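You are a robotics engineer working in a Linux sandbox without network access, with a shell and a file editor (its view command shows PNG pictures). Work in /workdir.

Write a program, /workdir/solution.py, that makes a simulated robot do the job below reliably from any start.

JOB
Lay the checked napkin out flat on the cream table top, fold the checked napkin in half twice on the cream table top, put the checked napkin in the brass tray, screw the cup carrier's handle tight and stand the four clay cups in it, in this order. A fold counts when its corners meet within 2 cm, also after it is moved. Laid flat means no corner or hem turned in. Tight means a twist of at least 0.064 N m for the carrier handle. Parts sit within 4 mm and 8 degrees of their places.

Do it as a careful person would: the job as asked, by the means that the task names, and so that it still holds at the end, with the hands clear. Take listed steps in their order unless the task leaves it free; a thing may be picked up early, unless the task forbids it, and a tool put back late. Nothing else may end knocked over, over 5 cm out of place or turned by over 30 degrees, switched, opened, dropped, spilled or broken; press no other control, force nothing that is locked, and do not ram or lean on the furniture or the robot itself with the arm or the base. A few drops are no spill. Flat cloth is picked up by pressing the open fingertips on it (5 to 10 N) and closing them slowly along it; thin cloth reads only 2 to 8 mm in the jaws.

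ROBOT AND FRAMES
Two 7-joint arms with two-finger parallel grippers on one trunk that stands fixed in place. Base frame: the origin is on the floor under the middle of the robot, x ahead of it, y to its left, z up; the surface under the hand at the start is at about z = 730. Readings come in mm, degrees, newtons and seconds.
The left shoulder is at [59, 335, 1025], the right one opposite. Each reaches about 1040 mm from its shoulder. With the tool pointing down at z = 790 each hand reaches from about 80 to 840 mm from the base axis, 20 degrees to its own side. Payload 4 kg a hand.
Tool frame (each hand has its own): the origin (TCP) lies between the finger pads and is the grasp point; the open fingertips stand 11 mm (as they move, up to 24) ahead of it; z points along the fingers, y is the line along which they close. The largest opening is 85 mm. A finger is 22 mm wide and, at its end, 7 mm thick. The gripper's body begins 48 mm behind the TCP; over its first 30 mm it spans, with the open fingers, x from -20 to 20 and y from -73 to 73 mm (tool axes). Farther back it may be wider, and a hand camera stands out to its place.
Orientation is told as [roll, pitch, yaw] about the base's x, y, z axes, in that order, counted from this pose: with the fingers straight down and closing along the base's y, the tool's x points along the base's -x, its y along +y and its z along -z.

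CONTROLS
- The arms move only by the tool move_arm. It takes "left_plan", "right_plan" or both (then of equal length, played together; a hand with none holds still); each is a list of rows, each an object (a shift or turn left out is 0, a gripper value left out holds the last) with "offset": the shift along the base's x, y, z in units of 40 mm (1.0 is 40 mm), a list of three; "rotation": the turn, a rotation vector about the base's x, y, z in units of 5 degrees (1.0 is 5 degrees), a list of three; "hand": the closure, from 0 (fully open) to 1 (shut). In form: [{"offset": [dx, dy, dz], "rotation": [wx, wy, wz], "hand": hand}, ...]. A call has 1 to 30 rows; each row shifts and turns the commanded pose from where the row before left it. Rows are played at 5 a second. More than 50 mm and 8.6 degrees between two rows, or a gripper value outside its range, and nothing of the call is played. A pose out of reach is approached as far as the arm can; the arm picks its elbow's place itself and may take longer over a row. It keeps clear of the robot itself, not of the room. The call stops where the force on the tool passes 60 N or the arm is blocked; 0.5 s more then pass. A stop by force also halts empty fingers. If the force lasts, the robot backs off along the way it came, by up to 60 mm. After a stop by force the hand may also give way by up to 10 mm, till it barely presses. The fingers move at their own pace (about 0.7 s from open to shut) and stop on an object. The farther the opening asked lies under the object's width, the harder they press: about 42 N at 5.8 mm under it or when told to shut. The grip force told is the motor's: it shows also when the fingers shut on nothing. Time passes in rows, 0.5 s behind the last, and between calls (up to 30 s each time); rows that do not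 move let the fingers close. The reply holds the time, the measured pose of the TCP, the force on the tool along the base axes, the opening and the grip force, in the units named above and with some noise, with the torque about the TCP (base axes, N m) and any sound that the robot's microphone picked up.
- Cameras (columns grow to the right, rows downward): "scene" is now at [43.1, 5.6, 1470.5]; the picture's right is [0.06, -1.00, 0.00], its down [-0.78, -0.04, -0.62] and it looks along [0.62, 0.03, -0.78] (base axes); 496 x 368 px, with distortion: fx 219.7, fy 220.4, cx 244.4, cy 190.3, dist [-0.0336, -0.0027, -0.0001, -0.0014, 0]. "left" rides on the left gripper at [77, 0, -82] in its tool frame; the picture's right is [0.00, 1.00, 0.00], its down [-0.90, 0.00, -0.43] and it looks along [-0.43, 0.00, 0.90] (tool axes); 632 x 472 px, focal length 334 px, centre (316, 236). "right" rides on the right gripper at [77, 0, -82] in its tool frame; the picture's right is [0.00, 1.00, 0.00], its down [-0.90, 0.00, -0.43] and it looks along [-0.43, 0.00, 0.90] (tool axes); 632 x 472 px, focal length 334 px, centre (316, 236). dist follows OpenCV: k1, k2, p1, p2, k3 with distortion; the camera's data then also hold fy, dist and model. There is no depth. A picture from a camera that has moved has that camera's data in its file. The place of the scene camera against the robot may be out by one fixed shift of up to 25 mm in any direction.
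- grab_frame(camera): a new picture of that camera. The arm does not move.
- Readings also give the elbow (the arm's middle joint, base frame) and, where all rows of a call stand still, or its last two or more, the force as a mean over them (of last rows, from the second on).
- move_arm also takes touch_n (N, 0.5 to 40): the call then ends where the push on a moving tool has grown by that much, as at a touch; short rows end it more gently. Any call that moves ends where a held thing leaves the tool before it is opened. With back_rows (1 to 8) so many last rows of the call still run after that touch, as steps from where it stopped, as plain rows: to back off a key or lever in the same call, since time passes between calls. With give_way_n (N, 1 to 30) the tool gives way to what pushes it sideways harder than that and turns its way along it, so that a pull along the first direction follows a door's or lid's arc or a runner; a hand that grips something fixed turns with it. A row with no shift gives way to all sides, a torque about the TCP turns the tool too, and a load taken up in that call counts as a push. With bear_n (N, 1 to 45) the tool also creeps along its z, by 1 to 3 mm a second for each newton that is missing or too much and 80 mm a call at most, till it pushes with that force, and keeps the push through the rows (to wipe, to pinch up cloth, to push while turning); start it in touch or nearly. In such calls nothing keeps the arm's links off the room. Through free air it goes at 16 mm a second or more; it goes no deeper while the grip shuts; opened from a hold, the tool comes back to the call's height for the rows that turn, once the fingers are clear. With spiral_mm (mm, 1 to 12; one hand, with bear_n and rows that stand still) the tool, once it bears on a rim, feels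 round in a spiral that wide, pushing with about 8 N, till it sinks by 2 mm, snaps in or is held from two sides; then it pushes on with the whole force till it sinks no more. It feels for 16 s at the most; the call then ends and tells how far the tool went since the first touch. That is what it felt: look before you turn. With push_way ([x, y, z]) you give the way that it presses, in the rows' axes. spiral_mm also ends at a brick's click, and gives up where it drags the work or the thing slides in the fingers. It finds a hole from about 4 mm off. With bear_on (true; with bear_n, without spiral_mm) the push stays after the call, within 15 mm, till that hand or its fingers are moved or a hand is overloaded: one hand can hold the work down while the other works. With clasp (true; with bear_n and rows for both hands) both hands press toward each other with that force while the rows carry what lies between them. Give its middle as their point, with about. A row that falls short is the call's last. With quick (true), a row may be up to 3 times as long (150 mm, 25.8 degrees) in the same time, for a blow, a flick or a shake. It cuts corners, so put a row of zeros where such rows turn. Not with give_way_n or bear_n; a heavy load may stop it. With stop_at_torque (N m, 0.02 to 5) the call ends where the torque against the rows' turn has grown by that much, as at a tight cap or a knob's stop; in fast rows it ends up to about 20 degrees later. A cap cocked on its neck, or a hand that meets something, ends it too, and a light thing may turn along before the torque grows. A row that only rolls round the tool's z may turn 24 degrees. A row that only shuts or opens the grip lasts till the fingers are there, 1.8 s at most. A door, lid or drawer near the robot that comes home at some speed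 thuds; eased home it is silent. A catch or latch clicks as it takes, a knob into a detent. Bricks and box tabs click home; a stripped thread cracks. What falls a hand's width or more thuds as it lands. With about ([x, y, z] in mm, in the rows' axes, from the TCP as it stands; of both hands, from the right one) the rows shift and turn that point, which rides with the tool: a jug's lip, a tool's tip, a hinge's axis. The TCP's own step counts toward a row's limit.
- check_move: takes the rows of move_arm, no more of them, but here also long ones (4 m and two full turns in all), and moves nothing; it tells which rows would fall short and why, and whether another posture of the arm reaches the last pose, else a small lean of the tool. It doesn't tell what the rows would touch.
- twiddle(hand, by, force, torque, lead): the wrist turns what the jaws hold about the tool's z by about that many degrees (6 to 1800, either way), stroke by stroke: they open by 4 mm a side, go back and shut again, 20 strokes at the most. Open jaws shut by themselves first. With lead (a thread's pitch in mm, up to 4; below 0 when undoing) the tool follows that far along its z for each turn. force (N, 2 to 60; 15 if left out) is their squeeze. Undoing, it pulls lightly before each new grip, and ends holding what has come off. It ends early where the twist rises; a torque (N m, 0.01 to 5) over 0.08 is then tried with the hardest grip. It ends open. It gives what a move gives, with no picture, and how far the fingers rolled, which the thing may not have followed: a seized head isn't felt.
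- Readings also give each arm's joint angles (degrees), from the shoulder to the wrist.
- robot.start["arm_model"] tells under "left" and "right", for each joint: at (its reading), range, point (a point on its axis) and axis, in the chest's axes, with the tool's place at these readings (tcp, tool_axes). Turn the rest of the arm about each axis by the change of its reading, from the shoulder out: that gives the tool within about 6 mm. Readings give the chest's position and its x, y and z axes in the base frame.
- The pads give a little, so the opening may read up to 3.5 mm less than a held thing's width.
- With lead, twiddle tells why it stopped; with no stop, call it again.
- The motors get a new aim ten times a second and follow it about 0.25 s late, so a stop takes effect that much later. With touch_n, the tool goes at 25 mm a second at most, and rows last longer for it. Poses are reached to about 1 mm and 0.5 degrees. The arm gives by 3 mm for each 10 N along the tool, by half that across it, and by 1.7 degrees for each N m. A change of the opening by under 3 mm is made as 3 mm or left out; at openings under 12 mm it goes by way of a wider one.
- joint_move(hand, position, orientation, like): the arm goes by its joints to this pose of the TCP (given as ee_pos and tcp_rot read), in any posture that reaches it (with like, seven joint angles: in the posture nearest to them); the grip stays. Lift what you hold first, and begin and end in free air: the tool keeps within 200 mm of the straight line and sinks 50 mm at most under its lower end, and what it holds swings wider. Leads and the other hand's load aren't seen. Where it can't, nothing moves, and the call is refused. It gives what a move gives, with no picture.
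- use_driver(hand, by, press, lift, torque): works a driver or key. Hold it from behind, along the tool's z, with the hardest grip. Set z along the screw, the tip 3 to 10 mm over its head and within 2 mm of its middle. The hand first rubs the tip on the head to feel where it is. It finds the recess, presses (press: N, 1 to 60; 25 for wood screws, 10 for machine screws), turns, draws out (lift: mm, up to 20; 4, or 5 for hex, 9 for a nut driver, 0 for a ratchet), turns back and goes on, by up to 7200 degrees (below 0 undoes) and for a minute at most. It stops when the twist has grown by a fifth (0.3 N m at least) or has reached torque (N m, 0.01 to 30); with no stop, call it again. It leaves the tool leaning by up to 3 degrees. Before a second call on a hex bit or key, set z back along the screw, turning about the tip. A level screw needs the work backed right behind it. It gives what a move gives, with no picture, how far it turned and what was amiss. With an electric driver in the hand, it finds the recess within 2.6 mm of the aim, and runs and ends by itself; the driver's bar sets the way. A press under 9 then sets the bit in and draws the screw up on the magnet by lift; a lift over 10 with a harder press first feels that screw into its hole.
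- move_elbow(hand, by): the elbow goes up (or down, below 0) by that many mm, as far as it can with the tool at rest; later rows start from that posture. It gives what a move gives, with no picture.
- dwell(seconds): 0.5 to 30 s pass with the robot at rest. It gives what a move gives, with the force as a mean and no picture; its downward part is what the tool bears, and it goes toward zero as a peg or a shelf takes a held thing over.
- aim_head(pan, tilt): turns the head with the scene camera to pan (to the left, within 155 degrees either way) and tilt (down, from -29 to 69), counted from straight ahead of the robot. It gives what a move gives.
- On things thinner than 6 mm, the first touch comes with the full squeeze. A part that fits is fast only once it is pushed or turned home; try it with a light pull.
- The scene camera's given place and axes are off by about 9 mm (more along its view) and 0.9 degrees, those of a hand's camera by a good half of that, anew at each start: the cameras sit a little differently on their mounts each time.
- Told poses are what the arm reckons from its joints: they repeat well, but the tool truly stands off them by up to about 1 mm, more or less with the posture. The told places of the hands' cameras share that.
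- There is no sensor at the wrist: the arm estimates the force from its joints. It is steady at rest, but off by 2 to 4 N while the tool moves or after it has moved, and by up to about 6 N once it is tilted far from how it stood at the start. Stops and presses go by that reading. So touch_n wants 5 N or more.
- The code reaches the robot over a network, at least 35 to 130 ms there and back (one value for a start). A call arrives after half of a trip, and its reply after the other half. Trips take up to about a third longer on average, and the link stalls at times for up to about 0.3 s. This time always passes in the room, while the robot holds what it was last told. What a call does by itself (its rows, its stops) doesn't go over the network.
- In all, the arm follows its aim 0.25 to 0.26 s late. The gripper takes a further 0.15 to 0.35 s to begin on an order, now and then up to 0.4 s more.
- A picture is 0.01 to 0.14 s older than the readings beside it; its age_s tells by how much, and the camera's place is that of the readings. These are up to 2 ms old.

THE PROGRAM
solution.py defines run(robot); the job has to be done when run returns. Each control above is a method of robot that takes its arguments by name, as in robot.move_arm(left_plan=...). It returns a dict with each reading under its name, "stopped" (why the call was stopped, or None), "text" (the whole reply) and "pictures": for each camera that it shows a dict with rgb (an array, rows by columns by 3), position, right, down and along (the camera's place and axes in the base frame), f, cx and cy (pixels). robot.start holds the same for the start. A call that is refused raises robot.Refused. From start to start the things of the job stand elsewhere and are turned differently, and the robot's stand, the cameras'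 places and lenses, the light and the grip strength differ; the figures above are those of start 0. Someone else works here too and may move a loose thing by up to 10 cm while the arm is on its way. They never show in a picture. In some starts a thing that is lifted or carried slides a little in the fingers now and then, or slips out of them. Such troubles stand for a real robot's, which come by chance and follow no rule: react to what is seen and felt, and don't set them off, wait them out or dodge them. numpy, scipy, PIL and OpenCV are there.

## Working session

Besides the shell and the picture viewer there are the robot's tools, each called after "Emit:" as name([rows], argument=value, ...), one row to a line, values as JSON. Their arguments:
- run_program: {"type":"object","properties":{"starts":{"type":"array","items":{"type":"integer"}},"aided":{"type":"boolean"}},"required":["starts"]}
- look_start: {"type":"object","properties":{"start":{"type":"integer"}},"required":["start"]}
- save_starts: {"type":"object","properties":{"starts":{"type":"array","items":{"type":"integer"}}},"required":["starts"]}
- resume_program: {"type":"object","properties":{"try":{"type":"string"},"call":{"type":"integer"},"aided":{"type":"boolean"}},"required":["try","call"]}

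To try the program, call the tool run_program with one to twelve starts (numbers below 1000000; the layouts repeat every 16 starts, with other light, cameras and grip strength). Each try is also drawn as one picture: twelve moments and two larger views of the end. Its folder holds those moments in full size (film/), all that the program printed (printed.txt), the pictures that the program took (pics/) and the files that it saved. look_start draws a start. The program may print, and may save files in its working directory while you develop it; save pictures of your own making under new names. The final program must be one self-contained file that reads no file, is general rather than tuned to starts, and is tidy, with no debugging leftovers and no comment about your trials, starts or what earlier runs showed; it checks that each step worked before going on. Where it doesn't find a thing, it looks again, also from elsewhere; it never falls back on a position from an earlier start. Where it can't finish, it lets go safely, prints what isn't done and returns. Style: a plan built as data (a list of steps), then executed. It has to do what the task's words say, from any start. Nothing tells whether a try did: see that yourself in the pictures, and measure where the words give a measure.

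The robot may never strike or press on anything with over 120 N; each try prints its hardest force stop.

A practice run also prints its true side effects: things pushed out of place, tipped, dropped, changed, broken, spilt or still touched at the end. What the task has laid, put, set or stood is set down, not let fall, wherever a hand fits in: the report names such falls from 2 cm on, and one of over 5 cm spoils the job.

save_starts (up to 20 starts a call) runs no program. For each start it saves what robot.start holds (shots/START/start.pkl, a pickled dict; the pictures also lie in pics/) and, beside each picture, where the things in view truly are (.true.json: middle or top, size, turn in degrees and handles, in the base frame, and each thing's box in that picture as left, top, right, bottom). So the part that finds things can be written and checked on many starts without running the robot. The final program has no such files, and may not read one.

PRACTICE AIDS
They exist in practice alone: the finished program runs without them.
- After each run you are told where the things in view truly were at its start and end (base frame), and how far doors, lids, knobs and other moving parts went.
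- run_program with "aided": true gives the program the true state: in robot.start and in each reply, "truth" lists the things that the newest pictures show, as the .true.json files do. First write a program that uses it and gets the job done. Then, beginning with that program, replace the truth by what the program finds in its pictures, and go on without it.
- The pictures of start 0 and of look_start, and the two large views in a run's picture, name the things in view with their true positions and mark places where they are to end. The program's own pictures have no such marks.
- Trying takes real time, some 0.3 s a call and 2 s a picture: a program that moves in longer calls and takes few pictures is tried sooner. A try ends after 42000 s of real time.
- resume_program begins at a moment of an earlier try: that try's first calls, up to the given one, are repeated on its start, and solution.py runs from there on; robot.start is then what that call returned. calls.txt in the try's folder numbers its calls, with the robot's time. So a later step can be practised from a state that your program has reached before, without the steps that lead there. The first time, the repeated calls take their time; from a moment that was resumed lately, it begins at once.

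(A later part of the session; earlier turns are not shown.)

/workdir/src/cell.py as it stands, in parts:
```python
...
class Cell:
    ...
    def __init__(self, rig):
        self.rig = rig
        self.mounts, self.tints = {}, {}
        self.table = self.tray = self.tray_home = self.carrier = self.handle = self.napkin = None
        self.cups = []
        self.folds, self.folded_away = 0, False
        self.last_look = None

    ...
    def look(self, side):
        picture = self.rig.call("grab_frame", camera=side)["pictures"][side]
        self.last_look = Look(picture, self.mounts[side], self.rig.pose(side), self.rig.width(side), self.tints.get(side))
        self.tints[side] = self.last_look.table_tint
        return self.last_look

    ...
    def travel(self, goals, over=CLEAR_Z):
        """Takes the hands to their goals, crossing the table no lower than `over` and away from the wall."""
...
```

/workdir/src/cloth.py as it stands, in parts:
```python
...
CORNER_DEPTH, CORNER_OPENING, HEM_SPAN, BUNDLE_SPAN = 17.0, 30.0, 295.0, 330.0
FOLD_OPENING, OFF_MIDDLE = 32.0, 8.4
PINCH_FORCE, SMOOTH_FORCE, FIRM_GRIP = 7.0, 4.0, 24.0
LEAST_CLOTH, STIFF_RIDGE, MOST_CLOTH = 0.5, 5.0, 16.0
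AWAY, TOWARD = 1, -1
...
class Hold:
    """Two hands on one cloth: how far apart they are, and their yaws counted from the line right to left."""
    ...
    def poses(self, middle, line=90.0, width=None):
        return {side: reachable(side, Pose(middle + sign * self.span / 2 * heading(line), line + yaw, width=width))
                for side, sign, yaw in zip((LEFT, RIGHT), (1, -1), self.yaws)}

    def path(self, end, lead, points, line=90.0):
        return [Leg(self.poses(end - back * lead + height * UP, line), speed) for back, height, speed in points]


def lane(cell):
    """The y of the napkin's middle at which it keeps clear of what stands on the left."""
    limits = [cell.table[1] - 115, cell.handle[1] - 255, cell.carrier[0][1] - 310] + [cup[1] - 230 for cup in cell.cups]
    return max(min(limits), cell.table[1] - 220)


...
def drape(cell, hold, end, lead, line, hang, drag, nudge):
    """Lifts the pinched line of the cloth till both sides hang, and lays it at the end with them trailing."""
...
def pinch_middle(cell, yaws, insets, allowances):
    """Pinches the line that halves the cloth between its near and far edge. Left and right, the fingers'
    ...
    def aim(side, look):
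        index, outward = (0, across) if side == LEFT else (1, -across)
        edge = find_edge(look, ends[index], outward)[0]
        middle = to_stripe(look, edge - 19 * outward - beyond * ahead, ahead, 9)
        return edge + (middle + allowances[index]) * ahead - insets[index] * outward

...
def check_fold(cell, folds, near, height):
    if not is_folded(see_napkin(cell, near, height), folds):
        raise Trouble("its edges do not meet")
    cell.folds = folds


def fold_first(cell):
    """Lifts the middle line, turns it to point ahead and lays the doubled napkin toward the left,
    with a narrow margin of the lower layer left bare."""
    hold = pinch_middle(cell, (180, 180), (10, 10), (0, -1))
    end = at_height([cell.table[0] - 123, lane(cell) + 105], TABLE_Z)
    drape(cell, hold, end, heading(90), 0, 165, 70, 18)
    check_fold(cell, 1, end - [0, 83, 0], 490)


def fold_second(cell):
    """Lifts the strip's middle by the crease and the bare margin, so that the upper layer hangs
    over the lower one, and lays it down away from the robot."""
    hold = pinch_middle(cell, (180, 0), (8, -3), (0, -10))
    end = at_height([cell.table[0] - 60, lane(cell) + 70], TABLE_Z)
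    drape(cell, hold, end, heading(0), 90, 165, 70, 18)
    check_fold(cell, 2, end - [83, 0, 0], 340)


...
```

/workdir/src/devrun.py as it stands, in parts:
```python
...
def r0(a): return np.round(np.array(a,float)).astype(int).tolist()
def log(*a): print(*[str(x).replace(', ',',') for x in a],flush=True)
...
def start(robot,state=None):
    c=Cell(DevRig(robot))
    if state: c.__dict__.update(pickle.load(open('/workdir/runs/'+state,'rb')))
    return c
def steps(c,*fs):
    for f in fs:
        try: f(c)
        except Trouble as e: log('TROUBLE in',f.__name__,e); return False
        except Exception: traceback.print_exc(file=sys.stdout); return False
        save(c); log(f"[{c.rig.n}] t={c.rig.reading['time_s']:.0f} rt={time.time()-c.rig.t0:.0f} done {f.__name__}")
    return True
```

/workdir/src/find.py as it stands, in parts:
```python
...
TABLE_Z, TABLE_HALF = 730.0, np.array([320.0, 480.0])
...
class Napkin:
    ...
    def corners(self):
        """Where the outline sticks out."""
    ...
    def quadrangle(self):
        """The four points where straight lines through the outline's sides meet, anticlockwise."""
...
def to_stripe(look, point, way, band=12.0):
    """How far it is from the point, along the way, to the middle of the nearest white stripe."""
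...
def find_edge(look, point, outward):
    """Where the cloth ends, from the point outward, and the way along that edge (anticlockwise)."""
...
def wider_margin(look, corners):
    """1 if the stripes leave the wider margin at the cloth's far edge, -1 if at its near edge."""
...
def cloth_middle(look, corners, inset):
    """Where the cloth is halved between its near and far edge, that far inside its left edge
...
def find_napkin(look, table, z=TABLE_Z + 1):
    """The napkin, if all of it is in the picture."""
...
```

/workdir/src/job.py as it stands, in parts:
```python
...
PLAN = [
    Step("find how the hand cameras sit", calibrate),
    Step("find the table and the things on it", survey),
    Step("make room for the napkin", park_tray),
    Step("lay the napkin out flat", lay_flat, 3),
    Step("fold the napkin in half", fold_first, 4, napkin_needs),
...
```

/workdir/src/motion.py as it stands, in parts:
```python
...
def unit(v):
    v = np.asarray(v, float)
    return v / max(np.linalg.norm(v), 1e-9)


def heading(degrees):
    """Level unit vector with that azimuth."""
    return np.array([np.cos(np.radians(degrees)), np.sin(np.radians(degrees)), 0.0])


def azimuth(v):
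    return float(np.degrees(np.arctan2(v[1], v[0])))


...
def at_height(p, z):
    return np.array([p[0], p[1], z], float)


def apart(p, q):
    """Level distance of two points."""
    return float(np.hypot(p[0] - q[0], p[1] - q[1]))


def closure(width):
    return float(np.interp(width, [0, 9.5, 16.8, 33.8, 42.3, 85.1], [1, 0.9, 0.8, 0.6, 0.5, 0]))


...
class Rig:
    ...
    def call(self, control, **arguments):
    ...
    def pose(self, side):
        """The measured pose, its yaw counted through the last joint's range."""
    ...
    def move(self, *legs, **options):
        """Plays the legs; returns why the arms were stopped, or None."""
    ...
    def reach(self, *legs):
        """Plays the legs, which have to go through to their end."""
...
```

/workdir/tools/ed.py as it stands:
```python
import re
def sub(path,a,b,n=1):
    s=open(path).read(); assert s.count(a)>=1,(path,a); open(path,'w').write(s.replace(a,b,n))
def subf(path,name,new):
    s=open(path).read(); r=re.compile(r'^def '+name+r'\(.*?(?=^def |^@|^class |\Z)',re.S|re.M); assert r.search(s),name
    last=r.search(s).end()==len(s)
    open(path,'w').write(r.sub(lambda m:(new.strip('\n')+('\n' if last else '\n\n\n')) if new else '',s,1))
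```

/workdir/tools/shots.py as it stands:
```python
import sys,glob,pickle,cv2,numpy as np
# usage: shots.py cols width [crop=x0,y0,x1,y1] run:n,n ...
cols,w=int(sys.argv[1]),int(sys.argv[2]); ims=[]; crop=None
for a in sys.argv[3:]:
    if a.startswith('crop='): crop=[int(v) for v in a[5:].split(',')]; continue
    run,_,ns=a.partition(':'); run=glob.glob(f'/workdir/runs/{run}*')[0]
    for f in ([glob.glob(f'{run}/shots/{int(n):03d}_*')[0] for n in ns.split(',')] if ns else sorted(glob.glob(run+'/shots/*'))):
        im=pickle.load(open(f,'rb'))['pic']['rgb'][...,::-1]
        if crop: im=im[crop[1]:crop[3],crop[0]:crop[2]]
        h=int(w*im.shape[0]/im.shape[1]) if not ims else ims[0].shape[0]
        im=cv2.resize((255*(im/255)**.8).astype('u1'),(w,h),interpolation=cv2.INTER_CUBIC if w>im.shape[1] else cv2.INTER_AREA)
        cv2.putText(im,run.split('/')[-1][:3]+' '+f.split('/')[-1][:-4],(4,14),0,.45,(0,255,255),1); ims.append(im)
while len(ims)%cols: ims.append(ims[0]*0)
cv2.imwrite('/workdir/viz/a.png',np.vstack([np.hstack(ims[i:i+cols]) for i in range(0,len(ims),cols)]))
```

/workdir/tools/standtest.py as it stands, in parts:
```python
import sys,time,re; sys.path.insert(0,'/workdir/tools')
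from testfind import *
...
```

View /workdir/viz/a.png

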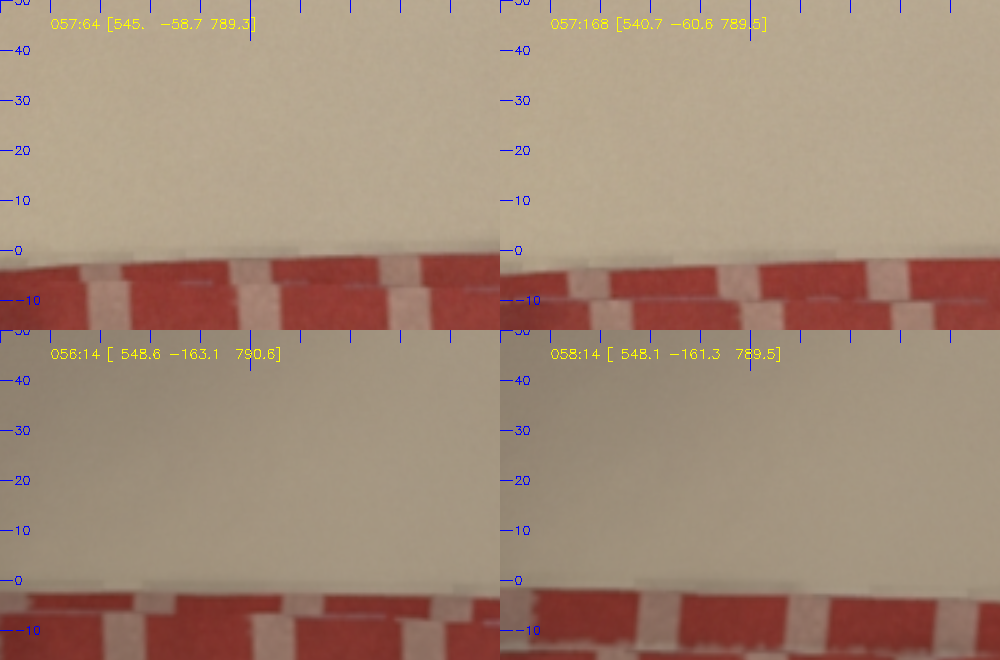

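```bash
cd /workdir; python3 - <<'E'
import sys; sys.path.insert(0,'/workdir/tools')
from ed import *
p='/workdir/src/cloth.py'
subf(p,'fold_first','''
def fold_first(cell):
    """Lifts the middle line, turns it to point ahead and lays the doubled napkin toward the left. One hand
    pinches a little off the middle: that evens out the cloth's skew and leaves a wedge of the lower layer bare."""
    near_right, far_right, far_left, near_left = cell.napkin.quadrangle()
    cell.fold_way = TOWARD if apart(near_right, far_left) > apart(near_left, far_right) else AWAY
    hold = pinch_middle(cell, (180, 180), (10, 10), (0, OFF_MIDDLE) if cell.fold_way == TOWARD else (OFF_MIDDLE, 0))
    end = at_height([cell.table[0] - 123, lane(cell) + 105], TABLE_Z)
    drape(cell, hold, end, heading(90), 0, 165, 70, 18)
    check_fold(cell, 1, end - [0, 83, 0], 490)
''')
subf(p,'fold_second','''
def fold_second(cell):
    """Lifts the strip's middle by the crease and the bare wedge, and lays it with the wedge's wide end underneath."""
    hold = pinch_middle(cell, (180, 0), (8, -3), (0, 0))
    middle, lead = at_height([cell.table[0] - 143, lane(cell) + 70], TABLE_Z), cell.fold_way * heading(0)
    drape(cell, hold, middle + 83 * lead, lead, 90, 165, 70, 18)
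    check_fold(cell, 2, middle, 340)
''')
sub(p,"(middle + allowances[index]) * ahead","(middle + allowances[index] - PRESS_CREEP) * ahead")
sub(p,"FOLD_OPENING, OFF_MIDDLE = 32.0, 8.4","FOLD_OPENING, OFF_MIDDLE = 32.0, 8.4\nPRESS_CREEP = 1.0       # a hand that presses on the table gives way outward")
sub('/workdir/src/cell.py',"self.folds, self.folded_away = 0, False","self.folds, self.fold_way, self.folded_away = 0, None, False")
E
cat > solution.py <<'E'
import sys; sys.path.insert(0,'/workdir/src')
from devjob import *
def run(robot):
    c=start(robot,'047_start1/states/040.pkl'); c.napkin=find_napkin(c.look(RIGHT),c.table,732)
    steps(c,fold_first,fold_second)
E
```

```text
(no output)
```

Emit:
resume_program(try="047_start1", call=40, aided=true)

```text
start 1: the program ran to its end; ended at 147 s after 22 calls; force stops 0; side effects: none; picture: runs/062_start1/film.png
truly, at the start (base frame, mm): checked napkin middle [676.0, -50.0, 746.0], its own corners [[720.0, 58.0, 738.0], [650.0, -24.0, 730.0], [648.0, -169.0, 757.0], [760.0, -65.0, 732.0]], 19% lying open; cream table top top [670.0, 10.0, 730.0], turned -90.0 degrees; tea tray top [555.0, -289.0, 734.0], turned -81.0 degrees; cup carrier middle [465.0, 384.0, 753.0], turned 96.0 degrees; clay tea cup middle [615.0, 265.0, 762.0], turned -154.0 degrees; clay tea cup middle [611.0, 405.0, 762.0], turned 141.0 degrees; clay tea cup middle [710.0, 442.0, 762.0], turned -91.0 degrees; clay tea cup middle [715.0, 275.0, 762.0], turned -89.0 degrees; carrier handle middle [674.0, 161.0, 793.0], turned -57.0 degrees; brass tray middle [555.0, -289.0, 741.0], turned -81.0 degrees
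truly, at the end (base frame, mm): checked napkin middle [522.0, -11.0, 736.0], its own corners [[604.0, -99.0, 731.0], [644.0, -15.0, 732.0], [578.0, -40.0, 731.0], [579.0, -113.0, 731.0]], 30% lying open; cream table top top [670.0, 10.0, 730.0], turned -90.0 degrees; tea tray top [854.0, -335.0, 734.0], turned -90.0 degrees; cup carrier middle [465.0, 384.0, 753.0], turned 96.0 degrees; clay tea cup middle [615.0, 265.0, 762.0], turned -154.0 degrees; clay tea cup middle [611.0, 405.0, 762.0], turned 141.0 degrees; clay tea cup middle [710.0, 442.0, 762.0], turned -91.0 degrees; clay tea cup middle [715.0, 275.0, 762.0], turned -89.0 degrees; carrier handle middle [674.0, 161.0, 793.0], turned -57.0 degrees; carrier leaflet middle [863.0, 215.0, 863.0], turned -88.0 degrees
   aim l[-0.9,3.2] at[0.1,-0.6,2.2] r[7.6,0.6] at[1.4,0.2,1.4]
   pinch l[-132,39] y270 l0  r[-131,-264] y270 l0  10.1:6.1,14,8/1.9,34,7
[12] nap 0.47 s[331,159,330,162] b[5,1,2,6] | top-bot far[1,0][-3,-7,5] near[2,3][-4,16,2] len 332/333
[12] t=123 rt=139 done fold_first
   aim l[-0.0,1.0] at[2.1,-0.4,1.9] r[-2.2,0.0] at[0.1,1.3,2.3]
   pinch l[-122,-7] y269 l0  r[-124,-163] y89 l0  35.6:2.4,34,8/6.4,14,7
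[22] nap 0.30 s[176,189,193,175] b[11,1,30,0] | 0.3
TROUBLE in fold_second its edges do not meet
```

```bash
cd /workdir; ls runs/062_start1/shots runs/062_start1/film; python3 tools/close.py 1 50 5 047_start1/state.pkl 732 062:14; cp viz/a.png viz/b.png; python3 tools/shots.py 2 500 crop=100,0,532,432 062:12,22;  python3 -c "
import cv2,numpy as np
cv2.imwrite('viz/a.png',np.hstack([cv2.imread('viz/b.png'),cv2.imread('viz/a.png')]))"
```

```text
runs/062_start1/film:
00_98s.png
01_103s.png
02_103s.png
03_110s.png
04_119s.png
05_119s.png
06_127s.png
07_127s.png
08_136s.png
09_143s.png
10_143s.png
11_147s.png

runs/062_start1/shots:
001_right.pkl
003_right.pkl
004_left.pkl
012_right.pkl
014_right.pkl
015_left.pkl
022_right.pkl
```

View /workdir/viz/a.png

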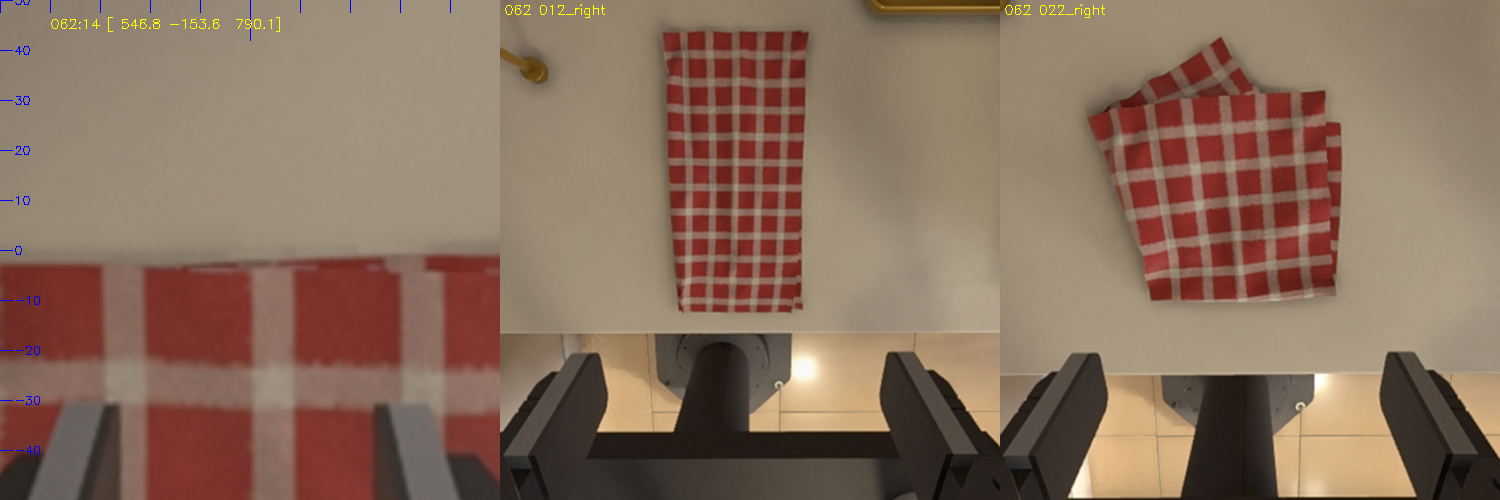

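```bash
cd /workdir
cat > src/exp5.py <<'E'
from devjob import *
def rounds(c,trials,inset=10,force=7):
    rig=c.rig; c.napkin=find_napkin(c.look(RIGHT),c.table,732); q=c.napkin.quadrangle(); look0=c.last_look
    beyond=wider_margin(look0,q)*STRIPE_OFF_MIDDLE; ends=[cloth_middle(look0,q,i) for i in(17,-17)]
    across=unit(ends[0]-ends[1]); ahead=np.cross(across,UP)
    for u,op,dl,dr in trials:
        hold=Hold(apart(*ends)+34-2*inset,(180,0)); poses=hold.poses((ends[0]+ends[1])/2+u*ahead,azimuth(across),op)
        over=lambda mm:{s:p.but(tip=at_height(p.tip,730+mm)) for s,p in poses.items()}
        c.travel(over(40),over=760)
        for s,out,d in((LEFT,across,dl),(RIGHT,-across,dr)):
            look=c.look(s); e=find_edge(look,poses[s].tip-7*out,out)[0]; k=round((u+beyond)/STRIPE_PERIOD)*STRIPE_PERIOD-beyond
            m=to_stripe(look,e-19*out+(k-u)*ahead,ahead,9); poses[s]=poses[s].but(tip=e+(m+d-1)*ahead-inset*out)
        n=rig.n; rig.reach(Leg(over(20),speed=140),Leg(over(3),speed=140)); rig.call('move_arm',bear_n=force,**{f'{s}_plan':[{}]*4 for s in poses})
        at=[round(float((rig.pose(s).tip-poses[s].tip)@ahead)+d-1,1) for s,d in((LEFT,dl),(RIGHT,dr))]; k0=rig.corners()
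        rig.call('move_arm',**{f'{s}_plan':[{'hand':1.}] for s in poses}); c.look(LEFT); c.look(RIGHT); k=(rig.corners()-k0)@ahead
        log(f'[{n},{rig.n}] u{u} op{op} aim{at}',*rig.grips,'L',r0(k[[0,1]]),'R',r0(k[[3,2]]),f'rt{time.time()-rig.t0:.0f}'); rig.grips=[]
        rig.call('move_arm',bear_n=5,**{f'{s}_plan':[{},{'hand':closure(op)},{}] for s in poses}); rig.move(Leg(over(45)))
E
cat > solution.py <<'E'
import sys; sys.path.insert(0,'/workdir/src')
from exp5 import *
def run(robot):
    c=start(robot,'047_start1/states/040.pkl')
    rounds(c,[(0,27,0,0),(-50.4,44,0,0),(50.4,27,0,0),(-100.8,44,0,0),(100.8,38,0,0),(-25.2,38,0,0),(25.2,27,0,0),(-75.6,44,0,0),(75.6,38,0,0)])
E
```

```text
(no output)
```

Emit:
resume_program(try="047_start1", call=40, aided=true)

```text
start 1: the program ran to its end; ended at 208 s after 91 calls; force stops 0; side effects: none; picture: runs/063_start1/film.png
truly, at the start (base frame, mm): checked napkin middle [676.0, -50.0, 746.0], its own corners [[720.0, 58.0, 738.0], [650.0, -24.0, 730.0], [648.0, -169.0, 757.0], [760.0, -65.0, 732.0]], 19% lying open; cream table top top [670.0, 10.0, 730.0], turned -90.0 degrees; tea tray top [555.0, -289.0, 734.0], turned -81.0 degrees; cup carrier middle [465.0, 384.0, 753.0], turned 96.0 degrees; clay tea cup middle [615.0, 265.0, 762.0], turned -154.0 degrees; clay tea cup middle [611.0, 405.0, 762.0], turned 141.0 degrees; clay tea cup middle [710.0, 442.0, 762.0], turned -91.0 degrees; clay tea cup middle [715.0, 275.0, 762.0], turned -89.0 degrees; carrier handle middle [674.0, 161.0, 793.0], turned -57.0 degrees; brass tray middle [555.0, -289.0, 741.0], turned -81.0 degrees
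truly, at the end (base frame, mm): checked napkin middle [540.0, -102.0, 734.0], its own corners [[686.0, 69.0, 733.0], [390.0, 53.0, 733.0], [399.0, -271.0, 732.0], [691.0, -259.0, 733.0]], 86% lying open; cream table top top [670.0, 10.0, 730.0], turned -90.0 degrees; cup carrier middle [465.0, 384.0, 753.0], turned 96.0 degrees; clay tea cup middle [615.0, 265.0, 762.0], turned -154.0 degrees; clay tea cup middle [611.0, 405.0, 762.0], turned 141.0 degrees; clay tea cup middle [710.0, 442.0, 762.0], turned -91.0 degrees; clay tea cup middle [715.0, 275.0, 762.0], turned -89.0 degrees; carrier handle middle [674.0, 161.0, 793.0], turned -57.0 degrees; brass tray middle [854.0, -335.0, 741.0], turned -90.0 degrees; carrier leaflet middle [863.0, 215.0, 863.0], turned -88.0 degrees
[4,9] u0 op27 aim[-0.8,-0.5] 6.0:1.9,25,8/1.6,34,6 L [-9,15] R [-11,11] rt40
[14,19] u-50.4 op44 aim[-0.1,-0.7] 18.1:1.9,34,12/7.2,11,12 L [-3,24] R [-13,19] rt102
[24,29] u50.4 op27 aim[-0.4,0.0] 30.1:1.9,7,8/1.6,34,7 L [-11,0] R [-10,0] rt173
[34,39] u-100.8 op44 aim[-0.6,0.0] 42.2:2.9,9,10/1.9,29,12 L [-1,23] R [-1,27] rt238
[44,49] u100.8 op38 aim[-0.1,-0.6] 55.3:1.9,28,10/1.9,13,7 L [-18,0] R [-18,3] rt303
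[54,59] u-25.2 op38 aim[0.3,-0.6] 68.9:1.9,10,9/2.9,6,10 L [-3,14] R [-2,11] rt385
[64,69] u25.2 op27 aim[-1.3,-1.0] 80.6:1.6,34,8/7.7,9,7 L [1,3] R [1,0] rt468
[74,79] u-75.6 op44 aim[-0.8,-0.1] 92.7:2.4,33,11/3.5,8,12 L [1,22] R [0,21] rt573
[84,89] u75.6 op38 aim[0.4,-0.7] 4.8:2.4,7,9/1.9,31,8 L [-15,0] R [-16,0] rt685
```

```bash
cd /workdir
head -3 runs/058_start1/calls.txt; tail -2 runs/058_start1/calls.txt; ls runs/058_start1/states; python3 - <<'E'
import sys; sys.path.insert(0,'/workdir/tools')
from ed import *
p='/workdir/src/cloth.py'
subf(p,'fold_first','''
def fold_first(cell):
    """Lifts the middle line, turns it to point ahead and lays the doubled napkin toward the left,
    with a narrow margin of the lower layer left bare."""
    hold = pinch_middle(cell, (180, 180), (10, 10), (OFF_MIDDLE, OFF_MIDDLE))
    end = at_height([cell.table[0] - 123, lane(cell) + 105], TABLE_Z)
    drape(cell, hold, end, heading(90), 0, 165, 70, 18)
    check_fold(cell, 1, end - [0, 83, 0], 490)
''')
subf(p,'fold_second','''
def fold_second(cell):
    """Lifts the strip's middle, by the crease and by both layers' hems, and lays it down away from the robot."""
    hold = pinch_middle(cell, (180, 0), (8, 9), (0, -8))
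    end = at_height([cell.table[0] - 60, lane(cell) + 70], TABLE_Z)
    drape(cell, hold, end, heading(0), 90, 165, 70, 18)
    check_fold(cell, 2, end - [83, 0, 0], 340)
''')
sub(p,"FOLD_OPENING, OFF_MIDDLE = 32.0, 8.4","FOLD_OPENING, OFF_MIDDLE = 32.0, 7.0")
sub(p,"edge - 19 * outward - beyond * ahead, ahead, 9)","edge - 28 * outward - beyond * ahead, ahead, 9)")
sub('/workdir/src/cell.py',"self.folds, self.fold_way, self.folded_away = 0, None, False","self.folds, self.folded_away = 0, False")
E
cat > solution.py <<'E'
import sys; sys.path.insert(0,'/workdir/src')
from devjob import *
def run(robot):
    c=start(robot,'047_start1/states/052.pkl'); c.napkin=find_napkin(c.look(RIGHT),c.table,732)
    steps(c,fold_second)
E
```

```text
1 9.3 s joint_move
2 17.4 s joint_move
3 18.6 s move_arm
62 146.4 s move_arm
63 146.4 s grab_frame
012.pkl
023.pkl
```

```bash
cd /workdir; cat solution.py; wc -l src/*.py
```

```text
import sys; sys.path.insert(0,'/workdir/src')
from devjob import *
def run(robot):
    c=start(robot,'047_start1/states/052.pkl'); c.napkin=find_napkin(c.look(RIGHT),c.table,732)
    steps(c,fold_second)
  289 src/carrier.py
  154 src/cell.py
  280 src/cloth.py
   76 src/dev.py
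   39 src/dev2.py
   33 src/devcar.py
   35 src/devjob.py
   46 src/devrun.py
   17 src/exp.py
   15 src/exp2.py
    8 src/exp3.py
   55 src/exp4.py
   17 src/exp5.py
  438 src/find.py
   81 src/job.py
  251 src/motion.py
  113 src/sight.py
 1947 total
```

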